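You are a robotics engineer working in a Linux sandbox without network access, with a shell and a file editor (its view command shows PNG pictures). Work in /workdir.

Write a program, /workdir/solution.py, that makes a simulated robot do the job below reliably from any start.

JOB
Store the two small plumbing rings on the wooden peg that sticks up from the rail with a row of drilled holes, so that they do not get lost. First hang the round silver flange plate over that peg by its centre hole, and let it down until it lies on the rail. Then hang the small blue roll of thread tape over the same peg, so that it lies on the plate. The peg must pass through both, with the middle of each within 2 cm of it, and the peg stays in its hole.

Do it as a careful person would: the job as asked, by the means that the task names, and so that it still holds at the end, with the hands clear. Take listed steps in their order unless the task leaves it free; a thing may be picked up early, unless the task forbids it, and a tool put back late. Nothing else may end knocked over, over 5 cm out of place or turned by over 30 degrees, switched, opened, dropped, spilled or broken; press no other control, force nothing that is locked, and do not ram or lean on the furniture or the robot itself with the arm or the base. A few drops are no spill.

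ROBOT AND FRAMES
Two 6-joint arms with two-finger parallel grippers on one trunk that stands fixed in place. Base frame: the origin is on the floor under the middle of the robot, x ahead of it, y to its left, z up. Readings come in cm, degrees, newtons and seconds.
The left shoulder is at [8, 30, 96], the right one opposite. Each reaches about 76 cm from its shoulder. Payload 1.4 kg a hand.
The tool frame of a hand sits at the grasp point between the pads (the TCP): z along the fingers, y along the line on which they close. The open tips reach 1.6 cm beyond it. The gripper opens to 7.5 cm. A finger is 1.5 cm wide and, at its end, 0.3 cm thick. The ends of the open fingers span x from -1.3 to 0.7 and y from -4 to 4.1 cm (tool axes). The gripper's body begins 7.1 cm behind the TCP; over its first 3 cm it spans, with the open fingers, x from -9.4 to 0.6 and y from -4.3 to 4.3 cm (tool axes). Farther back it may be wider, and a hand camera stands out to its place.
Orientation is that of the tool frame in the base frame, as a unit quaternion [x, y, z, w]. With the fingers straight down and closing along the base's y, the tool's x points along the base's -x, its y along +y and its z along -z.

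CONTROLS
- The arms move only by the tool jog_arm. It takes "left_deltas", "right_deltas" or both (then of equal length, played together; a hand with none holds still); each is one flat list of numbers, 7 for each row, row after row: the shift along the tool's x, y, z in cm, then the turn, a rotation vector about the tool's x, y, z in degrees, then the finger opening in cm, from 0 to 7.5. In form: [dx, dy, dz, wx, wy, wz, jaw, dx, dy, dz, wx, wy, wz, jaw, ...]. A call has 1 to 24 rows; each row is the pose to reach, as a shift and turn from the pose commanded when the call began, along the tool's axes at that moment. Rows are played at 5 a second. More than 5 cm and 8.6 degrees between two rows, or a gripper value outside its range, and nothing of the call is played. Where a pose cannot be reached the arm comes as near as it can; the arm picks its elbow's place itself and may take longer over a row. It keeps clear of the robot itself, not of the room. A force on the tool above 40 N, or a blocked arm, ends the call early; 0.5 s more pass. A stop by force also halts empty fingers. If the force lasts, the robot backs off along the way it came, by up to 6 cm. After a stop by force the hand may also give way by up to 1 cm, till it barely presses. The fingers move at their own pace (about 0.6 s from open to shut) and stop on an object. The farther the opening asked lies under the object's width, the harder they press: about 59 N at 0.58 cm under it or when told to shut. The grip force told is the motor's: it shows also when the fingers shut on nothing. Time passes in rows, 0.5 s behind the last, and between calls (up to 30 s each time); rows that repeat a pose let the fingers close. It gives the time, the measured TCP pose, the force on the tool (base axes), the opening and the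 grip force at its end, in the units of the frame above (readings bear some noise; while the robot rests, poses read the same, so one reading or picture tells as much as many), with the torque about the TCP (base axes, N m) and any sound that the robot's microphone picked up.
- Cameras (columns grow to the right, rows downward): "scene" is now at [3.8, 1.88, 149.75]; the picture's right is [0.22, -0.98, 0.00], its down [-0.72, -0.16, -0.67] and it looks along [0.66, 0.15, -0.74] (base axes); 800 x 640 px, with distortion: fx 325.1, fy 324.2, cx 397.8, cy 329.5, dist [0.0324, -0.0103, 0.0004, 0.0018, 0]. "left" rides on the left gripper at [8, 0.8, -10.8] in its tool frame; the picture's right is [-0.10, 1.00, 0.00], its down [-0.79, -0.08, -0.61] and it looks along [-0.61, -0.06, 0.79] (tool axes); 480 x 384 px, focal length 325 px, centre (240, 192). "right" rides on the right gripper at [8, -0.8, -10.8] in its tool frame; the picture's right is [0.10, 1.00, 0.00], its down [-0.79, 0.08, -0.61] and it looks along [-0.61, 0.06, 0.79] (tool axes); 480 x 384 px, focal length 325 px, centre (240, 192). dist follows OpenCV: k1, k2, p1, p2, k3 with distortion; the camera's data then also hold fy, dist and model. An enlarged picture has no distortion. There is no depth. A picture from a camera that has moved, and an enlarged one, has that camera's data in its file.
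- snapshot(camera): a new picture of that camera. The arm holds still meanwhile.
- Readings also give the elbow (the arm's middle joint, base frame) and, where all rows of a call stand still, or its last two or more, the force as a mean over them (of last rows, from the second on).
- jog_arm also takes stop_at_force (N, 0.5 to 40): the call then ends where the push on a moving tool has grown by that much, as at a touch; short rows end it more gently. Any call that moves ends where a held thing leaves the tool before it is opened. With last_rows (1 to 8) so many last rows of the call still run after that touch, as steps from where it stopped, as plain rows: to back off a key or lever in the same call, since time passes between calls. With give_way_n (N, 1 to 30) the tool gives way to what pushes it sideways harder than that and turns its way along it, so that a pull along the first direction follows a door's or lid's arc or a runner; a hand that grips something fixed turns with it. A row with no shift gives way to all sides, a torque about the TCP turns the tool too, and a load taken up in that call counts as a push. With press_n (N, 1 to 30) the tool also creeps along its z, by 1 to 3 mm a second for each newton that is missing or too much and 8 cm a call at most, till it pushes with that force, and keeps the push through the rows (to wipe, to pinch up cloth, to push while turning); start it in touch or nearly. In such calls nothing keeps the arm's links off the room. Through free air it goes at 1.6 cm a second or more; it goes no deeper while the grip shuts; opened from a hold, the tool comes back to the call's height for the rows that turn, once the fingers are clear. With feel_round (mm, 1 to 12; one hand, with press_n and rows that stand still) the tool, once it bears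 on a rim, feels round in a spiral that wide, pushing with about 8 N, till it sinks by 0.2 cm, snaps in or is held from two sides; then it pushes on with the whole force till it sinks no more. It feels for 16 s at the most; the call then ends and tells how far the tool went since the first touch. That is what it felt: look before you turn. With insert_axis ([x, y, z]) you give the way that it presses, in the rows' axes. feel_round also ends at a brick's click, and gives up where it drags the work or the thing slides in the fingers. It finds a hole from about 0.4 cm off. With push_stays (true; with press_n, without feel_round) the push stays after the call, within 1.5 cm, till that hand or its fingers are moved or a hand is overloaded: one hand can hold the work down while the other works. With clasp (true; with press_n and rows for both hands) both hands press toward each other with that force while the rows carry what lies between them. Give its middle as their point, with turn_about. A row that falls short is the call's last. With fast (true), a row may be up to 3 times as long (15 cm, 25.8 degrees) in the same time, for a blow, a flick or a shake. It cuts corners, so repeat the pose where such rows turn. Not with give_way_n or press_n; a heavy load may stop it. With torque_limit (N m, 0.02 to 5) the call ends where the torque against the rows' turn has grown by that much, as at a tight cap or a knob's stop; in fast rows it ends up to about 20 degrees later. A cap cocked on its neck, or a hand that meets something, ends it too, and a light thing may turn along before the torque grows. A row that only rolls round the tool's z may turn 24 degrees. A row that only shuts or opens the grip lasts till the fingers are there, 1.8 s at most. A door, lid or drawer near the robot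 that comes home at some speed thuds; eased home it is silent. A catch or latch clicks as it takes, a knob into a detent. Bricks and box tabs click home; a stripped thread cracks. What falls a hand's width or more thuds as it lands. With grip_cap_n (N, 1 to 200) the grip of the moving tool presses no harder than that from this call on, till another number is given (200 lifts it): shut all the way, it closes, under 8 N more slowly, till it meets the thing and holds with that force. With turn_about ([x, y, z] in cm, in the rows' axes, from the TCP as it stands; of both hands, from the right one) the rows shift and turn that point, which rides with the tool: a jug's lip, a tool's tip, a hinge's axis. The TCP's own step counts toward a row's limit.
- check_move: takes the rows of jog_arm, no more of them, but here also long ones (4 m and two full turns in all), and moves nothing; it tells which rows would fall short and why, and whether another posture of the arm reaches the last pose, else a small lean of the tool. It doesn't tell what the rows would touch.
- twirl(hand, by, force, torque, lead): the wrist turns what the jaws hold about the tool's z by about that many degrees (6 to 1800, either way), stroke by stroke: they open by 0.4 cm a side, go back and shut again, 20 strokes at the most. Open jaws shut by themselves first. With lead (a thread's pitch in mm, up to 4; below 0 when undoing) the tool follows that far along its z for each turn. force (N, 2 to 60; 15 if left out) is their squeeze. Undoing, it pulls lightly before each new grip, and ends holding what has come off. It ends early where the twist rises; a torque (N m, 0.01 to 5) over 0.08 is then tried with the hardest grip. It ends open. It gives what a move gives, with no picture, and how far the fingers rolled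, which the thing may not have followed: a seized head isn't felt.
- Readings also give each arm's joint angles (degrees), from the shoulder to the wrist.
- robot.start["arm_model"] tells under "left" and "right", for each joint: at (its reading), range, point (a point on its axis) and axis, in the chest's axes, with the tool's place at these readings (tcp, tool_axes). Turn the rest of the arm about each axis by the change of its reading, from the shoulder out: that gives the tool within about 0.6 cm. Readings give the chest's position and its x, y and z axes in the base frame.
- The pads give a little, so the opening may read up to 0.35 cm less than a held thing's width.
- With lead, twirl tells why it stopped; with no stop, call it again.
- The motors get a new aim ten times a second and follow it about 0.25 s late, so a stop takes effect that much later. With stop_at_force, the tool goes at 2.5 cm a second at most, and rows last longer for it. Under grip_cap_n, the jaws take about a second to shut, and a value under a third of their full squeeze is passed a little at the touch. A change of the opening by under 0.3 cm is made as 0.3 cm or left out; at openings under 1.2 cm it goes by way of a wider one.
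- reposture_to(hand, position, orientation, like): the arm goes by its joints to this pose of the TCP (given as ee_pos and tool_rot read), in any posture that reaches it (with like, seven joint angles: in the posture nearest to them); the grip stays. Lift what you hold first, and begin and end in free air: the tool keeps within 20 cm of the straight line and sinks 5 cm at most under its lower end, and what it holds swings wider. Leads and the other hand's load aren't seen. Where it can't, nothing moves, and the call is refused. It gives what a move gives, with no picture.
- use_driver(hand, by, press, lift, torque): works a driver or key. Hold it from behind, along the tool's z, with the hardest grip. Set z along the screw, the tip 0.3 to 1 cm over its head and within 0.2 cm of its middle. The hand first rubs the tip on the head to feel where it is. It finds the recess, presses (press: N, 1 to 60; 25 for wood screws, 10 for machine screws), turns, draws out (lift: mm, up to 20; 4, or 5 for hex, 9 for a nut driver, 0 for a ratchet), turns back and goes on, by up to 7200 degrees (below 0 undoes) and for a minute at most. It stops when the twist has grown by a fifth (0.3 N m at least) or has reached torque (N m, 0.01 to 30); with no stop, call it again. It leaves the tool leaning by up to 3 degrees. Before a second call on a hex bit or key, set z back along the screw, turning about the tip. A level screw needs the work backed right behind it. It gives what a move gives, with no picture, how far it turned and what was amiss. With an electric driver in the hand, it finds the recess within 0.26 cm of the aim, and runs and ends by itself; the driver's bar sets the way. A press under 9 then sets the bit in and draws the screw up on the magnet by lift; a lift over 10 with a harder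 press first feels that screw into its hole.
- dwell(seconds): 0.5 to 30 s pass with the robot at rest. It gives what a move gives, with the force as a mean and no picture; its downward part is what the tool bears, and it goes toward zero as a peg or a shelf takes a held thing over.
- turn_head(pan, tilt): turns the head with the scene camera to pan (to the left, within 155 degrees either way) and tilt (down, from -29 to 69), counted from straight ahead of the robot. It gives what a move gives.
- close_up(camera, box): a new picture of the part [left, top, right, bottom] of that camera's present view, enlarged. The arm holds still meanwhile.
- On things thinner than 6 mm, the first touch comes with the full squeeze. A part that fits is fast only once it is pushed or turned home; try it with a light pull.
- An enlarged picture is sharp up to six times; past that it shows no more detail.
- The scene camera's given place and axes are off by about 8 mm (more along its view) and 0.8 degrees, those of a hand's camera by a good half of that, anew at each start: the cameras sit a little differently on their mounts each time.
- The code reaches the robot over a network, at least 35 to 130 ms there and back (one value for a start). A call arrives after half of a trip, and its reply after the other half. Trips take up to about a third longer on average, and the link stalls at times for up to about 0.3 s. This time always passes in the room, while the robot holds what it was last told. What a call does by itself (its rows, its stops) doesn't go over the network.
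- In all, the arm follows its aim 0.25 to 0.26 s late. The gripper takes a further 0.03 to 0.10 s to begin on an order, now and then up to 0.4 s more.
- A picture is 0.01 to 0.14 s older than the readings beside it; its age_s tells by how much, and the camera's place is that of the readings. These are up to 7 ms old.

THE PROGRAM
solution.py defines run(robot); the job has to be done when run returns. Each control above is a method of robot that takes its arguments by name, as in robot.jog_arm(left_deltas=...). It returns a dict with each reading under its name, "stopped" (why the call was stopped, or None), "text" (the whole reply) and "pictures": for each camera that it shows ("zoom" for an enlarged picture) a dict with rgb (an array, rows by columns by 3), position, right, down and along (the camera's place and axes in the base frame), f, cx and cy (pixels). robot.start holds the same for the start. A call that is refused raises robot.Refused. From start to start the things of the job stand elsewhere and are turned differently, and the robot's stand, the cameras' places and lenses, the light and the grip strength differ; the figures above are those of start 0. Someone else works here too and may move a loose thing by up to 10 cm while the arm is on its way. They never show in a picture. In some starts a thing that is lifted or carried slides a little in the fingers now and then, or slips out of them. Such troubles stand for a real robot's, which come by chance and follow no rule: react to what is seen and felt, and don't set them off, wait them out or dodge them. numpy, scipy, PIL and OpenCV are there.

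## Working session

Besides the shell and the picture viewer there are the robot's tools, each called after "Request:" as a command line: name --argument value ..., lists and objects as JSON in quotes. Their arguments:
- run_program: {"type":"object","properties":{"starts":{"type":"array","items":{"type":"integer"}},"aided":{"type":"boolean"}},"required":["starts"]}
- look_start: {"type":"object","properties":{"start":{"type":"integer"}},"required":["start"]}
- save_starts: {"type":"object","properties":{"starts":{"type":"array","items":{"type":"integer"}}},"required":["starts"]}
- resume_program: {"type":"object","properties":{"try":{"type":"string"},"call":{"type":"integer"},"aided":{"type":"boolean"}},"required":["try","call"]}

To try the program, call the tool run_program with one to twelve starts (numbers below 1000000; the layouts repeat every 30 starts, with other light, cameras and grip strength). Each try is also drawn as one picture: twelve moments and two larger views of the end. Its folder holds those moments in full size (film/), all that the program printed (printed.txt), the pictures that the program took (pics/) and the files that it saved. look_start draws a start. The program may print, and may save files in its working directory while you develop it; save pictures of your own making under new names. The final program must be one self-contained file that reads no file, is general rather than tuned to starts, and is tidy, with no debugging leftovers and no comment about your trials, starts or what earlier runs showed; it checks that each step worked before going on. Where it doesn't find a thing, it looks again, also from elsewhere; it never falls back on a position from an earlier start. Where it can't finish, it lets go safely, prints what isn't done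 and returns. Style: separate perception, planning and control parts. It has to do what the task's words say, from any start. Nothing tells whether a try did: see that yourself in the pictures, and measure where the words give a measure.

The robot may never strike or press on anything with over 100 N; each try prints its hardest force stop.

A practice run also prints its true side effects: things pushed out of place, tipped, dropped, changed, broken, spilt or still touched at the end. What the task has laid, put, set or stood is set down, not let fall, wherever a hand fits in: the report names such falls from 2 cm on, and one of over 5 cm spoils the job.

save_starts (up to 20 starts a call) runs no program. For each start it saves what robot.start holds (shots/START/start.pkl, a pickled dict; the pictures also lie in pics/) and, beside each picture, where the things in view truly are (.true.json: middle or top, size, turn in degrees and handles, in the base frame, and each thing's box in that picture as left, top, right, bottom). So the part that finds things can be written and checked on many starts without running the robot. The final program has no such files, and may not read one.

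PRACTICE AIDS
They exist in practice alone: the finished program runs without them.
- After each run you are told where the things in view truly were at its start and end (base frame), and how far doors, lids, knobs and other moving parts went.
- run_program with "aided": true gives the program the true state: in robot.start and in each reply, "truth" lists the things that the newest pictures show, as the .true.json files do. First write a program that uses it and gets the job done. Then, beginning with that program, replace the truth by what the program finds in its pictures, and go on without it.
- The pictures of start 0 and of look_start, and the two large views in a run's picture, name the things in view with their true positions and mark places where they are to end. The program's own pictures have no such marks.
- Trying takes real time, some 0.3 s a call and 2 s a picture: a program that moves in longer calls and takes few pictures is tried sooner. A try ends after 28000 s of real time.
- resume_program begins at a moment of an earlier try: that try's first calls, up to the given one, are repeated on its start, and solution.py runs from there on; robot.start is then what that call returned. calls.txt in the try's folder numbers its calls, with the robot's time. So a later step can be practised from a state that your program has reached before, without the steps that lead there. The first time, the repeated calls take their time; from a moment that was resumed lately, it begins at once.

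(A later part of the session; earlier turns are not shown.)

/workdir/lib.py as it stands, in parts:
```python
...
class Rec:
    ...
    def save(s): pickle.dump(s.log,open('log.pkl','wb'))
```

```bash
cd /workdir && sed -n 1010,1491p solution.py
```

```text
    def travel(self, *poses, pace=2.0):
        """Go through poses in free air, to within the centimetre or so by which the joints lag."""
        return self._follow([self.as_read(pose) for pose in poses], pace)

    def nudge(self, pose, pace=0.4):
        """Make a short move, keeping the lag that the joints have now."""
        return self._follow([self.command.moved(self.read_pose.step_to(self.as_read(pose)))], pace)

    def push(self, *shifts):
        """Take the command through these shifts from where it is, whatever the fingers touch."""
        return self._follow([self.command.shifted(shift) for shift in shifts], 0.5)

    def rise(self, height):
        """Go straight up, beyond what it takes to stop pressing down."""
        return self.push((height + max(self.lag[2], 0)) * UP)

    def grip(self, opening, force=200):
        self.jaw = opening
        return self._play([self.command] * 3, grip_cap_n=force)


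# --------------------------------------------------------------------------
# Control: the job
# --------------------------------------------------------------------------

GRIP_FORCE = 20
MAX_SETBACKS = 14
MAX_REPEATS = 5  # of one and the same setback


class Setback(Exception):
    """A step did not work; the hand is to let go safely and look again."""


class Job:
    def __init__(self, robot):
        self.head = Head(robot)
        self.left, self.right = Hand(robot, "left"), Hand(robot, "right")
        self.hand = self.left
        self.layout = None
        self.stored = []              # the rings last seen in their places on the peg
        self.ring = self.held = None  # the ring in the fingers, and its pose in the tool's frame
        self.depth = PINCH_DEPTH
        self.pulling = False          # whether the fingertips may be down in or behind the plate

    # ---- getting about

    def go(self, goal, pace=3.0):
        way = plan_carry(self.hand, self.layout, goal, self.ring, self.held) if self.layout else [goal]
        self.hand.travel(*way, pace=pace)

    def park(self):
        rest = Pose(self.hand.home.origin + [3, 0, 12], tool_axes(0, 25))
        if np.linalg.norm(self.hand.pose.origin - rest.origin) > 3:
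            self.go(rest)

    def use(self, hand):
        if hand is not self.hand:
            self.park()
            self.hand = hand
            self.park()
        if not hand.calibrated:
            hand.calibrate()

    # ---- looking

    def overlook(self):
        """The layout as the scene camera shows it, or None."""
        view = self.head.look(WORK_AREA[0], 45)
        found = search_rail(view, self.head.look, self.layout and (self.layout.rail, self.layout.rail_pose))
        edge = found and find_edge(view, found[1].origin - Rail.HEIGHT * UP, np.arange(4, 30, 0.1), 25)
        if edge is None:
            return None
        layout = Layout(found[0], upright(found[1]), edge)
        for ring in RINGS:
            layout.note(ring, search_ring(view, ring, layout.bench_height, self.head.look))
        return layout

    def survey(self):
        """Find the things with the scene camera, turning the head if need be, and check them with the hand's."""
        self.park()
        self.use(self.left)
        layout = self.overlook()
        for pan in (-20, 20):
            if layout and all(ring in layout.rings or ring in self.stored for ring in RINGS):
                break
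            self.head.face(WORK_AREA[0], pan)
            layout = self.overlook() or layout
        if layout is None:
            raise Setback("the rail with the peg is not to be seen")
        self.layout = layout
        self.inspect()
        for count, ring in enumerate(RINGS, 1):
            if ring not in self.stored and ring in layout.rings and layout.is_seated(ring, layout.rings[ring]):
                self.stored = list(RINGS[:count])

    def search_by_hand(self, ring):
        """Look for a ring with the hand's camera, from several places over the bench's edge."""
        layout = self.layout
        for side in (-8, -20, 6):
            point = layout.peg + side * layout.edge.axes[:, 1] - (layout.inset(layout.peg) + 3) * layout.inward
            self.go(pointing_at(self.hand, point + 8 * UP, 25))
            layout.note(ring, search_ring(self.hand.look(), ring, layout.bench_height))
            if ring in layout.rings:
                return
        raise Setback(f"the {ring.name} is not to be seen")

    def see_rail(self, view, shift, lean):
        layout = self.layout
        bare = view.without(*[ring.hull(layout.seat(ring)) for ring in self.stored])
        seen = find_rail(bare, layout.rail, layout.rail_pose, shift, lean)
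        seen = seen or find_rail(bare, layout.rail, layout.rail_pose, 1.8, 3)
        if seen is None:
            raise Setback("the rail is not where it was")
        seen = self.hand.align(view, seen, layout.rail_pose.axes)
        layout.shift(seen.place(layout.rail.peg_foot) - layout.peg)

    def inspect(self):
        """Look at the peg from close by, and note which rings lie on it; the roll's height tells of the plate."""
        hand, layout = self.hand, self.layout
        pose = pointing_at(hand, layout.peg + (PEG.height + 2) * UP, 47)
        self.go(pose.shifted(-7 * ahead(pose.axes)))
        view = hand.look()
        self.see_rail(view, 1.5, 2.5)
        self.stored = []
        for count, ring in reversed(list(enumerate(RINGS, 1))):
            seen = find_ring(view, ring, layout.seat(ring), 0.4, 1.5)
            if seen is not None and layout.is_seated(ring, seen):
                self.stored = list(RINGS[:count])
                layout.rings.update({ring: layout.seat(ring) for ring in self.stored})
                return

    def see_lying(self, ring, anew=False):
        """Find a ring near where it was; give the view, with the ring masked out."""
        layout, view, expected = self.layout, self.hand.look(), self.layout.rings[ring]
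        grazing = view.steepness(expected) < GRAZING
        if anew:
            seen = find_ring(view, ring, expected, 1.5, 2)
        else:
            seen = track_ring(view, ring, expected, *((0.4, 0.5) if grazing else (0.6, 1.2)))
        seen = seen or find_ring(view, ring, expected, 1.5, 12)
        if seen is None:
            raise Setback(f"the {ring.name} is not where it was")
        if seen.lean < 7:
            seen = upright(seen) if grazing else self.hand.align(view, seen, upright(seen).axes)
        if not self.pulling and np.linalg.norm(seen.origin - expected.origin) < 2.5:
            layout.shift(seen.origin - expected.origin)
        layout.rings[ring] = seen
        return view.without(ring.hull(seen))

    def see_inset(self, view, play):
        """How far the plate's middle lies from the bench's edge, which is sought within some cm of where it was."""
        layout, middle = self.layout, self.layout.rings[PLATE].origin
        edge = find_edge(view, middle, layout.inset(middle) + np.arange(-play, play, 0.04), 12)
        if edge is None:
            raise Setback("the bench's edge is not where it was")
        layout.edge = edge
        return layout.inset(middle)

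    def tip_offset(self, ring):
        """Where the fingertips are, counted from the middle of a lying ring's underside."""
        return self.layout.rings[ring].local(self.hand.pose.place(TIP))

    def holds(self, ring):
        return self.hand.reading("gripper_force") > GRIP_FORCE / 3 and self.hand.reading("opening") < ring.width + 0.15

    def see_held(self):
        """Find how the ring sits in the fingers now; give the view, with the ring masked out."""
        ring, hand = self.ring, self.hand
        if not self.holds(ring):
            raise Setback(f"the {ring.name} is not between the fingers")
        view, expected = hand.look(), hand.pose @ self.held
        seen = track_ring(view, ring, expected, 0.2, 1.5) or track_ring(view, ring, expected, 0.7, 10)
        if seen is None:
            raise Setback(f"the {ring.name} is not to be seen between the fingers")
        self.held = hand.pose.inverse() @ seen
        return view.without(ring.hull(seen))

    def see_over_peg(self, shift=0.4, lean=1.0):
        """Where the held ring is, counted from the foot of the peg."""
        self.see_rail(self.see_held(), shift, lean)
        return self.hand.pose.place(self.held.origin) - self.layout.peg

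    # ---- coming down on a ring

    def hand_for(self, ring):
        """The left hand, unless the right one gets at a ring with far more ease."""
        left, right = (least_tilt(hand, self.layout.rings[ring].origin + UP) for hand in (self.left, self.right))
        if left <= max(right, 44) and plan_approach(self.left, self.layout, ring) is not None:
            return self.left
        return self.right

    def come_down(self, ring, opening, plan, stages, beyond=0.0):
        """Bring the fingertips over a ring, or some way beyond its middle, through (height, play) stages.

        `plan` gives the tool's axes for that, or None. The axes that were used are returned.
        """
        def aim(height):
            return self.layout.rings[ring].place(height * UP) + beyond * ahead(axes)

        hand, axes = self.hand, plan()
        if axes is None:
            raise Setback(f"there is no way to the {ring.name}")
        hand.grip(opening, GRIP_FORCE)
        self.go(tips_at(aim(4.5) - 2 * ahead(axes), axes))
        self.see_lying(ring, anew=True)
        better = plan()
        axes = axes if better is None else better
        for height, play in stages:
            for _ in range(4):
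                hand.nudge(tips_at(aim(height), axes))
                self.see_lying(ring)
                miss = (hand.pose.place(TIP) - aim(height)) @ self.layout.rings[ring].axes
                if np.linalg.norm(flat(miss)) < play and miss[2] < play + 0.3:
                    break
        if np.linalg.norm(flat(miss)) > 0.7 or miss[2] > 0.7:
            raise Setback(f"the fingers do not get to the {ring.name}")
        return axes

    # ---- sliding the plate to the edge

    def press_down(self):
        """Press the fingertips lightly on what the plate lies on."""
        self.pulling = True
        normal = self.layout.rings[PLATE].axes[:, 2]
        self.hand.push(-(self.tip_offset(PLATE)[2] + 0.7) * normal)
        self.see_lying(PLATE)

    def pull(self, shift, axes):
        """Move the fingertips, and the plate with them, by a level shift; give the view from there."""
        hand, layout = self.hand, self.layout
        before, sink = hand.pose.place(TIP), max(self.tip_offset(PLATE)[2] - 0.3, 0)
        hand.nudge(tips_at(before + flat(shift) - 2 * sink * UP, axes), pace=0.5)
        layout.rings[PLATE] = layout.rings[PLATE].shifted(flat(hand.pose.place(TIP) - before))
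        return self.see_lying(PLATE)

    def slacken(self, spread=False):
        """Take the strain of the pull off the arm, and lift the fingers."""
        lag, inward = self.hand.lag, self.layout.inward
        if spread:
            self.hand.grip(WIDE_OPEN)
        self.hand.push(flat(lag) + 0.6 * inward, lag + 0.8 * inward + 3.5 * UP)
        self.pulling = False

    def tow_plate(self):
        """Put the shut fingertips into the plate's hole, and tow it to where it can be raked."""
        self.use(self.hand_for(PLATE))
        hand, layout = self.hand, self.layout
        self.come_down(PLATE, 0, lambda: plan_approach(hand, layout, PLATE), [(2.4, 0.4), (1.3, 0.25)], -0.25)
        way = plan_tow(hand, self.left, layout)
        if way is None:
            raise Setback(f"there is no way to the bench's edge for the {PLATE.name}")
        self.press_down()
        for point in way:
            axes = pointing_at(hand, point, max(SLIDE_TILT, least_tilt(hand, point))).axes
            for _ in range(4):
                self.pull(point - layout.rings[PLATE].origin, axes)
                offset = self.tip_offset(PLATE)
                if np.linalg.norm(flat(offset)) > 1.0 or offset[2] > 0.8:
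                    raise Setback(f"the fingers are not in the hole of the {PLATE.name}")
                if np.linalg.norm(flat(point - layout.rings[PLATE].origin)) < 0.8:
                    break
        self.slacken()

    def rake_plate(self):
        """Put the fingertips down behind the plate, and draw it out in ever shorter steps till it juts out."""
        self.use(self.left)
        hand, layout = self.hand, self.layout
        axes = self.come_down(PLATE, RAKE_OPENING, lambda: plan_rake(hand, layout, layout.rings[PLATE].origin),
                              [(1.5, 0.4)], RAKE_BEYOND)
        self.press_down()
        inset, play = layout.inset(layout.rings[PLATE].origin), 2.0
        for _ in range(14):
            slack = max(np.linalg.norm(flat(self.tip_offset(PLATE))) - RAKE_TOUCH, 0)
            step = max(inset - SAFE_INSET + 0.6, 0 if slack > 0.25 else min(inset - INSET, 0.6))
            view = self.pull(-(slack + step / (ahead(axes) @ layout.inward)) * ahead(axes), hand.pose.axes)
            if np.linalg.norm(flat(self.tip_offset(PLATE))) < RAKE_TOUCH - 0.8:
                raise Setback(f"the fingers have slid over the {PLATE.name}")
            inset = layout.inset(layout.rings[PLATE].origin)
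            if inset < SAFE_INSET + 0.5:
                inset, play = self.see_inset(view, play), 0.8
                if inset < INSET + 0.14:
                    break
        # The hand sways as it slackens, so the fingers first part from the plate, lest they push it over the edge.
        hand.push(0.3 * ahead(axes))
        self.slacken(spread=True)

    # ---- taking a ring

    def close_on(self, ring):
        hand = self.hand
        hand.grip(ring.width + 0.4)
        hand.grip(ring.width - 1.6, GRIP_FORCE)
        if not self.holds(ring) or hand.reading("opening") < ring.width - 1.0:
            raise Setback(f"the {ring.name} does not stay between the fingers")
        self.ring, self.held = ring, hand.pose.inverse() @ self.layout.rings[ring]

    def face_plate(self):
        """Bring the open left hand before the plate; tell whether it juts out far enough to be pinched."""
        self.use(self.left)
        self.hand.grip(WIDE_OPEN)
        self.go(self.layout.pinch_pose(self.layout.rings[PLATE].origin, 2.0, 4.0), pace=2)
        return self.see_inset(self.see_lying(PLATE, anew=True), 2.0) < MAX_INSET

    def pinch_plate(self):
        """Go down before the edge and forward till the fingers touch it, then take the plate and lift it."""
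        hand, layout = self.hand, self.layout

        def miss(gap, height):
            return layout.pinch_pose(layout.rings[PLATE].origin, gap, height).place(TIP) - hand.pose.place(TIP)

        for height, play in ((1.0, 0.8), (0.25 - self.depth, 0.25)):
            for _ in range(4):
                hand.nudge(layout.pinch_pose(layout.rings[PLATE].origin, 1.3, height))
                self.see_lying(PLATE)
                if np.abs(miss(1.3, height)[1:]).max() < play:
                    break
        way = [flat(miss(-0.8, 0))]
        for _ in range(5):
            hand.push(*way)
            self.see_lying(PLATE)
            short, aside, up = miss(0, -self.depth) @ layout.edge.axes
            if short < 0 or hand.lag @ layout.inward < -0.8:
                short = 0
            if short < 0.2 and abs(aside) < 0.5 and abs(up) < 0.25:
                break
            fix = layout.edge.axes @ [min(short, 1.0), aside, up]
            way = [fix - 2 * layout.inward, fix]
        if short > 0.6 or abs(aside) > 0.7 or abs(up) > 0.4:
            raise Setback(f"the fingers do not get round the {PLATE.name}")
        self.close_on(PLATE)
        lift = self.depth + 0.9
        raised = hand.lag * [0.4, 0.4, 1] + lift * UP
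        hand.push(raised, raised + 0.3 * UP + plan_retreat(hand, layout, self.held, lift) * layout.inward)
        self.see_held()

    def grasp(self, ring):
        """Take a ring by its sides where it lies; for the upturned plate's low rim the fingertips touch the bench."""
        hand, height = self.hand, ring.shape.height
        self.come_down(ring, ring.opening, lambda: plan_approach(hand, self.layout, ring),
                       [(height + 1.7, 0.45), (height + 0.4, 0.3), (GRASP_HEIGHT, 0.25)])
        if ring is PLATE:
            hand.push(-(self.tip_offset(ring)[2] + 0.6) * UP)
        self.close_on(ring)
        hand.rise(2.6)
        self.see_held()

    # ---- letting it down

    def room_below(self, floor):
        """How far the held ring can sink till it, or the fingers, meet a surface at that height."""
        pose = self.hand.pose
        return min(self.ring.hull(pose @ self.held)[:, 2].min(), pose.place(TIP)[2] - 0.05) - floor

    def release(self):
        hand = self.hand
        self.layout.rings[self.ring] = upright(hand.pose @ self.held)
        hand.grip(self.ring.opening)
        self.ring = None
        hand.rise(3.5)

    def put_down(self, spot):
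        """Carry the held ring to a spot on the bench, and let go of it there."""
        hand = self.hand
        axes = plan_holding(hand, self.held, spot + 2 * UP)
        self.go(holding_at(spot + 3.5 * UP, hand.pose.axes if axes is None else axes, self.held), pace=1.2)
        for _ in range(3):
            room = self.room_below(spot[2])
            if room < 0.3:
                break
            hand.nudge(hand.pose.shifted(-(room + 0.3) * UP))
        self.release()

    def hang(self):
        hand, layout, ring = self.hand, self.layout, self.ring

        def planned():
            axes = plan_holding(hand, self.held, layout.peg + (PEG.height + 1.5) * UP)
            if axes is None:
                raise Setback(f"the {ring.name} sits askew in the fingers")
            return axes

        def over_peg(height, short=0.0):
            return holding_at(layout.peg + height * UP - short * ahead(axes), axes, self.held)

        axes = planned()
        self.go(over_peg(PEG.height + 2.3, 7.5), pace=1.5)
        self.see_over_peg(1.2, 2)
        axes = planned()
        hand.travel(over_peg(PEG.height + 2.3), pace=1)
        offset = self.see_over_peg()
        for _ in range(4):
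            if np.linalg.norm(flat(offset)) < 0.2:
                break
            hand.nudge(over_peg(PEG.height + 1.6))
            offset = self.see_over_peg()
        stalls = 0
        for _ in range(10):
            height, room = offset[2], self.room_below(layout.seat(ring).origin[2])
            if room < 0.2 + 0.25 * stalls:
                return self.release()
            if stalls == 3:
                break
            hand.nudge(over_peg(height - min(1.1, room + 0.3)))
            offset = self.see_over_peg()
            stalls = stalls + 1 if height - offset[2] < 0.15 else 0
        raise Setback(f"the {ring.name} does not go down the peg")

    def let_go(self):
        """Set down whatever the hand still holds, and lift the fingers clear."""
        hand, layout, ring = self.hand, self.layout, self.ring
        if self.pulling:
            self.slacken()
        if ring is PLATE:
            self.depth = FIRM_DEPTH
        if ring and self.holds(ring):
            middle = hand.pose.place(self.held.origin)
            offset, spot = middle - layout.peg, plan_spot([hand], layout, ring, middle)
            if spot is None or (np.hypot(*offset[:2]) < 0.8 and offset[2] < PEG.height - 0.5):
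                self.release()
            else:
                self.put_down(spot)
        self.ring = None
        hand.grip(WIDE_OPEN)

    # ---- the steps of the job

    def fetch_by_edge(self):
        layout = self.layout
        for _ in range(4):
            middle = layout.rings[PLATE].origin
            if layout.inset(middle) > MAX_INSET or not self.left.reaches(layout.pinch_pose(middle, 0, 0), 30):
                if not layout.lies_on_bench(PLATE) or plan_rake(self.left, layout, middle, margin=3) is None:
                    self.tow_plate()
                self.rake_plate()
            if self.face_plate():
                return self.pinch_plate()
        raise Setback(f"the {PLATE.name} does not get to the bench's edge")

    def fetch(self, ring):
        """Get a ring into the left hand; the right one moves it first where need be."""
        layout = self.layout
        if ring not in layout.rings:
            self.search_by_hand(ring)
        if ring.shape is FLANGE:
            return self.fetch_by_edge()
        if plan_approach(self.left, layout, ring) is None:
            spot = plan_spot([self.left, self.right], layout, ring, layout.rings[ring].origin)
            if spot is None:
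                raise Setback(f"there is no room for the {ring.name}")
            self.use(self.right)
            self.grasp(ring)
            self.put_down(spot)
            self.use(self.left)
        self.grasp(ring)

    def work(self):
        self.survey()
        for ring in RINGS:
            if ring not in self.stored:
                self.fetch(ring)
                self.hang()
                self.stored.append(ring)
                self.inspect()
                if ring not in self.stored:
                    raise Setback(f"the {ring.name} does not lie in its place")


def run(robot):
    job, setbacks = Job(robot), []
    while len(setbacks) < MAX_SETBACKS and all(setbacks.count(setback) < MAX_REPEATS for setback in setbacks):
        try:
            job.work()
            break
        except (Setback, robot.Refused) as trouble:
            setbacks.append(str(trouble))
            print(f"Setback: {trouble}.")
            job.let_go()
    job.park()
    for ring in RINGS:
        print(f"Done: the {ring.name} lies on the peg." if ring in job.stored
              else f"Not done: the {ring.name} is not on the peg.")
```

```bash
cd /workdir && ls runs/046_start92 && ls runs/046_start92/pics | grep png | tr '\n' ' ' && echo && cut -c1-150 runs/046_start92/calls.txt | head -170
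```

```text
calls.txt
film
film.png
pics
printed.txt
solution.py
000_left.png 000_right.png 000_scene.png 002_left.png 003_zoom.png 004_zoom.png 005_zoom.png 007_zoom.png 009_left.png 013_left.png 016_left.png 018_left.png 020_left.png 023_left.png 025_left.png 027_left.png 030_left.png 032_left.png 034_left.png 042_left.png 045_left.png 047_left.png 049_left.png 052_left.png 059_zoom.png 060_zoom.png 062_zoom.png 063_zoom.png 066_left.png 070_left.png 073_left.png 075_left.png 077_left.png 080_left.png 082_left.png 084_left.png 087_left.png 089_left.png 091_left.png 099_left.png 101_left.png 103_left.png 106_left.png 108_left.png 114_left.png 125_zoom.png 126_zoom.png 127_zoom.png 128_zoom.png 131_left.png 135_left.png 137_left.png 139_left.png 142_left.png 144_left.png 146_left.png 148_left.png 153_left.png 155_left.png 157_left.png 160_left.png 162_left.png 164_left.png 166_left.png 168_left.png 171_left.png 177_left.png 180_left.png 182_left.png 184_left.png 186_left.png 193_zoom.png 194_zoom.png 195_zoom.png 196_zoom.png 198_left.png 202_left.png 204_left.png 206_left.png 208_left.png 210_left.png 213_left.png 215_left.png 217_left.png 219_left.png 221_left.png 223_left.png 230_left.png 232_left.png 234_left.png 236_left.png 238_left.png 244_left.png 246_left.png 248_left.png 250_left.png 253_left.png 255_left.png 259_left.png 262_left.png 265_left.png 267_left.png 269_left.png 271_left.png 275_left.png 277_left.png 279_left.png 282_left.png 284_left.png 286_left.png 290_left.png 
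1 2.0 s jog_arm
2 2.1 s snapshot
3 2.4 s close_up
4 4.2 s close_up
5 5.4 s close_up
6 6.1 s close_up
7 9.2 s jog_arm
8 9.3 s snapshot
9 14.1 s jog_arm
10 16.9 s jog_arm
11 17.0 s snapshot
12 20.6 s jog_arm
13 20.6 s snapshot
14 22.6 s jog_arm
15 22.7 s snapshot
16 24.9 s jog_arm
17 25.0 s snapshot
18 28.5 s jog_arm
19 28.6 s snapshot
20 30.6 s jog_arm
21 30.7 s snapshot
22 32.4 s jog_arm
23 32.5 s snapshot
24 34.0 s jog_arm
25 34.1 s snapshot
26 35.8 s jog_arm
27 35.9 s snapshot
28 37.2 s jog_arm
29 37.3 s snapshot
30 38.7 s jog_arm
31 40.1 s jog_arm
32 44.0 s jog_arm
33 45.2 s jog_arm
34 47.4 s jog_arm
35 47.5 s snapshot
36 50.4 s jog_arm
37 50.5 s snapshot
38 52.4 s jog_arm
39 52.5 s snapshot
40 54.9 s jog_arm
41 55.0 s snapshot
42 57.2 s jog_arm
43 57.3 s snapshot
44 58.6 s jog_arm
45 60.2 s jog_arm
46 64.6 s jog_arm
47 66.0 s jog_arm
48 69.5 s jog_arm
49 69.6 s close_up
50 72.5 s close_up
51 73.9 s close_up
52 74.9 s close_up
53 78.0 s jog_arm
54 78.1 s snapshot
55 84.0 s jog_arm
56 86.8 s jog_arm
57 87.0 s snapshot
58 90.7 s jog_arm
59 90.8 s snapshot
60 93.1 s jog_arm
61 93.2 s snapshot
62 95.4 s jog_arm
63 95.5 s snapshot
64 98.9 s jog_arm
65 99.2 s snapshot
66 101.2 s jog_arm
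67 101.3 s snapshot
68 103.0 s jog_arm
69 103.1 s snapshot
70 104.7 s jog_arm
71 104.8 s snapshot
72 106.4 s jog_arm
73 106.5 s snapshot
74 107.9 s jog_arm
75 108.0 s snapshot
76 109.4 s jog_arm
77 111.0 s jog_arm
78 114.9 s jog_arm
79 116.1 s jog_arm
80 118.3 s jog_arm
81 118.4 s snapshot
82 121.5 s jog_arm
83 121.6 s snapshot
84 123.4 s jog_arm
85 123.5 s snapshot
86 126.3 s jog_arm
87 126.5 s snapshot
88 128.7 s jog_arm
89 128.8 s snapshot
90 130.4 s jog_arm
91 132.0 s jog_arm
92 137.5 s jog_arm
93 138.5 s jog_arm
94 138.6 s snapshot
95 142.0 s jog_arm
96 144.2 s jog_arm
97 146.2 s jog_arm
98 148.1 s jog_arm
99 149.5 s jog_arm
100 153.9 s jog_arm
101 155.1 s jog_arm
102 158.6 s jog_arm
103 158.7 s close_up
104 161.0 s close_up
105 162.7 s close_up
106 163.7 s close_up
107 166.8 s jog_arm
108 166.9 s snapshot
109 174.0 s jog_arm
110 176.6 s jog_arm
111 176.7 s snapshot
112 180.4 s jog_arm
113 180.5 s snapshot
114 182.3 s jog_arm
115 182.6 s snapshot
116 184.5 s jog_arm
117 184.6 s snapshot
118 186.5 s jog_arm
119 186.6 s snapshot
120 190.9 s jog_arm
121 191.0 s snapshot
122 192.8 s jog_arm
123 192.9 s snapshot
124 196.8 s jog_arm
125 198.6 s jog_arm
126 200.9 s jog_arm
127 201.0 s snapshot
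128 204.5 s jog_arm
129 204.6 s snapshot
130 207.1 s jog_arm
131 207.2 s snapshot
132 209.2 s jog_arm
133 209.3 s snapshot
134 211.7 s jog_arm
135 211.8 s snapshot
136 213.4 s jog_arm
137 213.5 s snapshot
138 215.0 s jog_arm
139 215.1 s snapshot
140 216.8 s jog_arm
141 216.8 s snapshot
142 218.2 s jog_arm
143 218.3 s snapshot
144 219.7 s jog_arm
145 221.3 s jog_arm
146 225.5 s jog_arm
147 226.7 s jog_arm
148 228.9 s jog_arm
149 229.0 s snapshot
150 231.9 s jog_arm
151 232.0 s snapshot
152 233.7 s jog_arm
153 233.8 s snapshot
154 236.6 s jog_arm
155 236.7 s snapshot
156 238.8 s jog_arm
157 238.9 s snapshot
158 240.5 s jog_arm
159 241.9 s jog_arm
160 245.4 s jog_arm
161 246.8 s jog_arm
162 250.1 s jog_arm
163 250.2 s close_up
164 252.1 s close_up
165 253.1 s close_up
166 253.8 s close_up
167 256.9 s jog_arm
168 257.0 s snapshot
169 261.5 s jog_arm
170 264.3 s jog_arm
```

```bash
cd /workdir && cat > mont.py <<'E'
import sys
from PIL import Image, ImageDraw
d=sys.argv[1]; names=sys.argv[2:]
ims=[]
for n in names:
    im=Image.open(f"{d}/pics/{n}.png").convert("RGB").resize((480,384))
    ImageDraw.Draw(im).text((5,5),n,fill=(255,0,0)); ims.append(im)
c=3; r=(len(ims)+c-1)//c
M=Image.new("RGB",(480*c,384*r))
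for i,im in enumerate(ims): M.paste(im,(480*(i%c),384*(i//c)))
M.save("/tmp/m.png")
E
python mont.py runs/046_start92 052_left 059_zoom 108_left 114_left 125_zoom 186_left 193_zoom 238_left 244_left; cp /tmp/m.png /tmp/m92.png
python mont.py runs/046_start93 $(ls runs/046_start93/pics | grep png | sed 's/.png//' | awk -F_ '$1>=100 && $1<=160' | tr '\n' ' ' | cut -d' ' -f1-30) ; ls runs/046_start93/pics | grep png | tr '\n' ' '
```

```text
000_left.png 000_right.png 000_scene.png 002_left.png 003_zoom.png 004_zoom.png 005_zoom.png 007_zoom.png 009_left.png 013_left.png 017_zoom.png 018_zoom.png 020_zoom.png 021_zoom.png 024_left.png 028_right.png 032_right.png 035_right.png 037_right.png 039_right.png 042_right.png 044_right.png 047_right.png 054_left.png 056_left.png 059_left.png 061_left.png 063_left.png 066_left.png 068_left.png 070_left.png 073_left.png 075_left.png 082_left.png 085_left.png 087_left.png 089_left.png 092_left.png 097_left.png 099_left.png 102_left.png 104_left.png 106_left.png 111_left.png 115_zoom.png 116_zoom.png 117_zoom.png 118_zoom.png 120_left.png 124_left.png 127_left.png 129_left.png 131_left.png 133_left.png 135_left.png 140_left.png 142_left.png 145_left.png 147_left.png 149_left.png 151_left.png 153_left.png 156_left.png 164_zoom.png 165_zoom.png 166_zoom.png 167_zoom.png 169_left.png 173_left.png 175_left.png 177_left.png 179_left.png 181_left.png 186_left.png 188_left.png 190_left.png 193_left.png 195_left.png 197_left.png 199_left.png 204_left.png 
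```

View /tmp/m92.png

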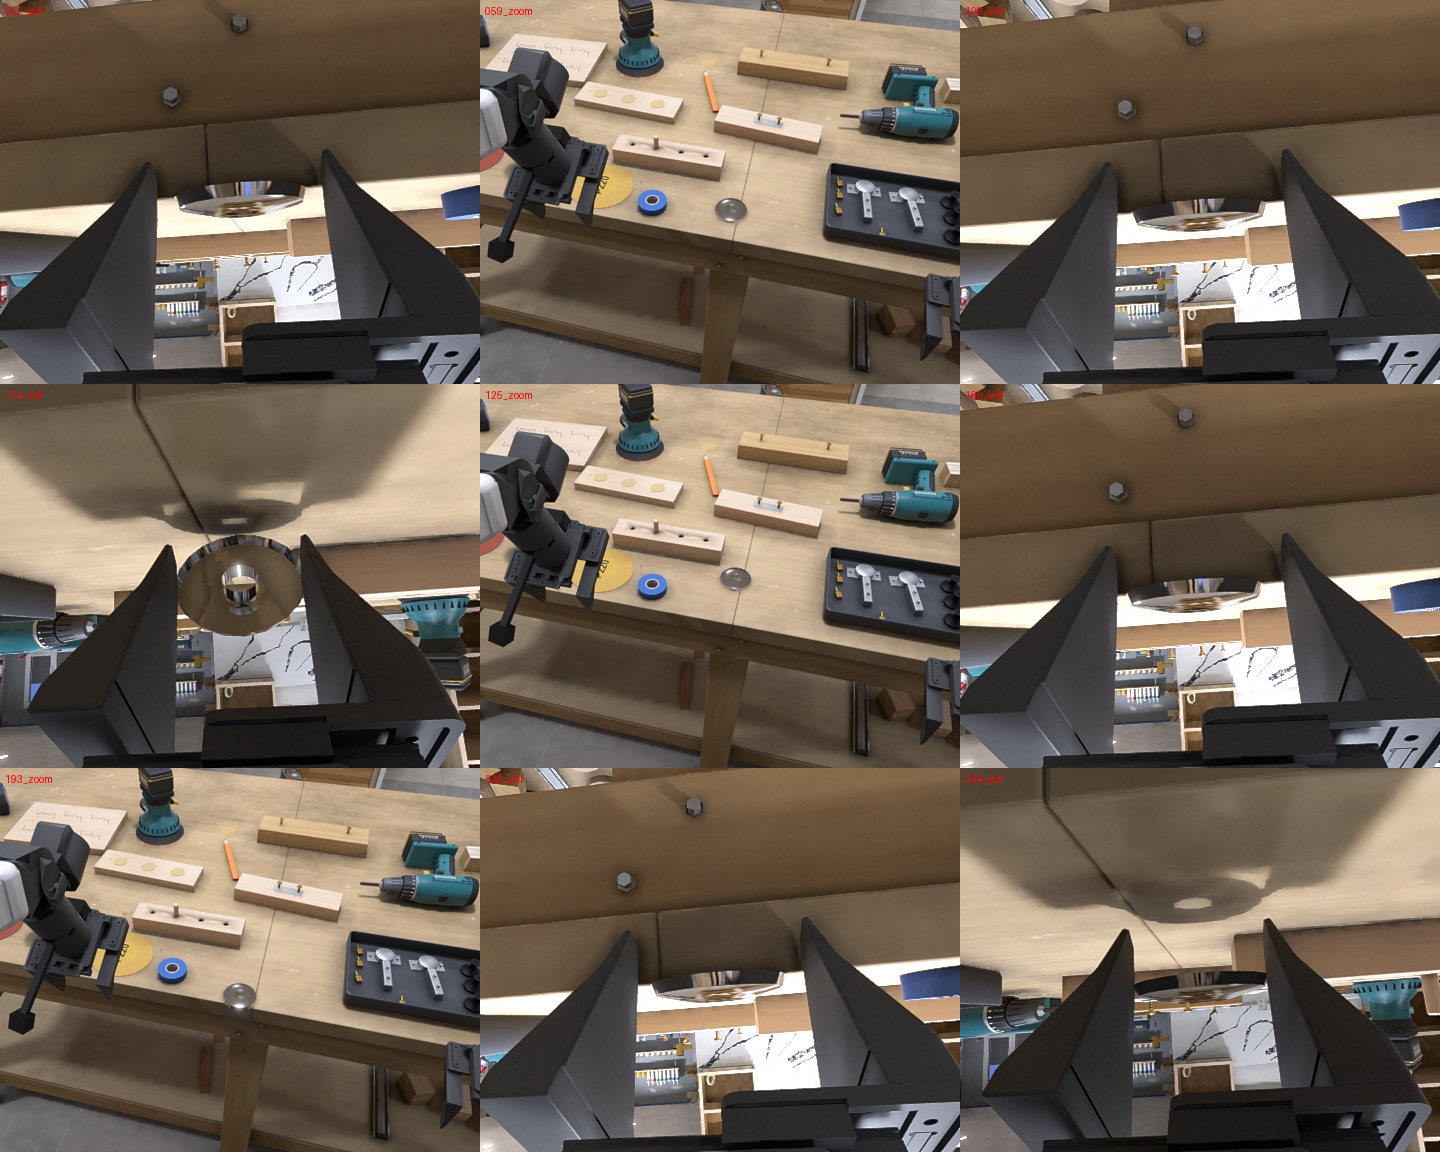

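```bash
cd /workdir && python mont.py runs/046_start93 106_left 111_left 116_zoom 140_left 142_left 145_left 149_left 153_left 156_left
```

```text
(no output)
```

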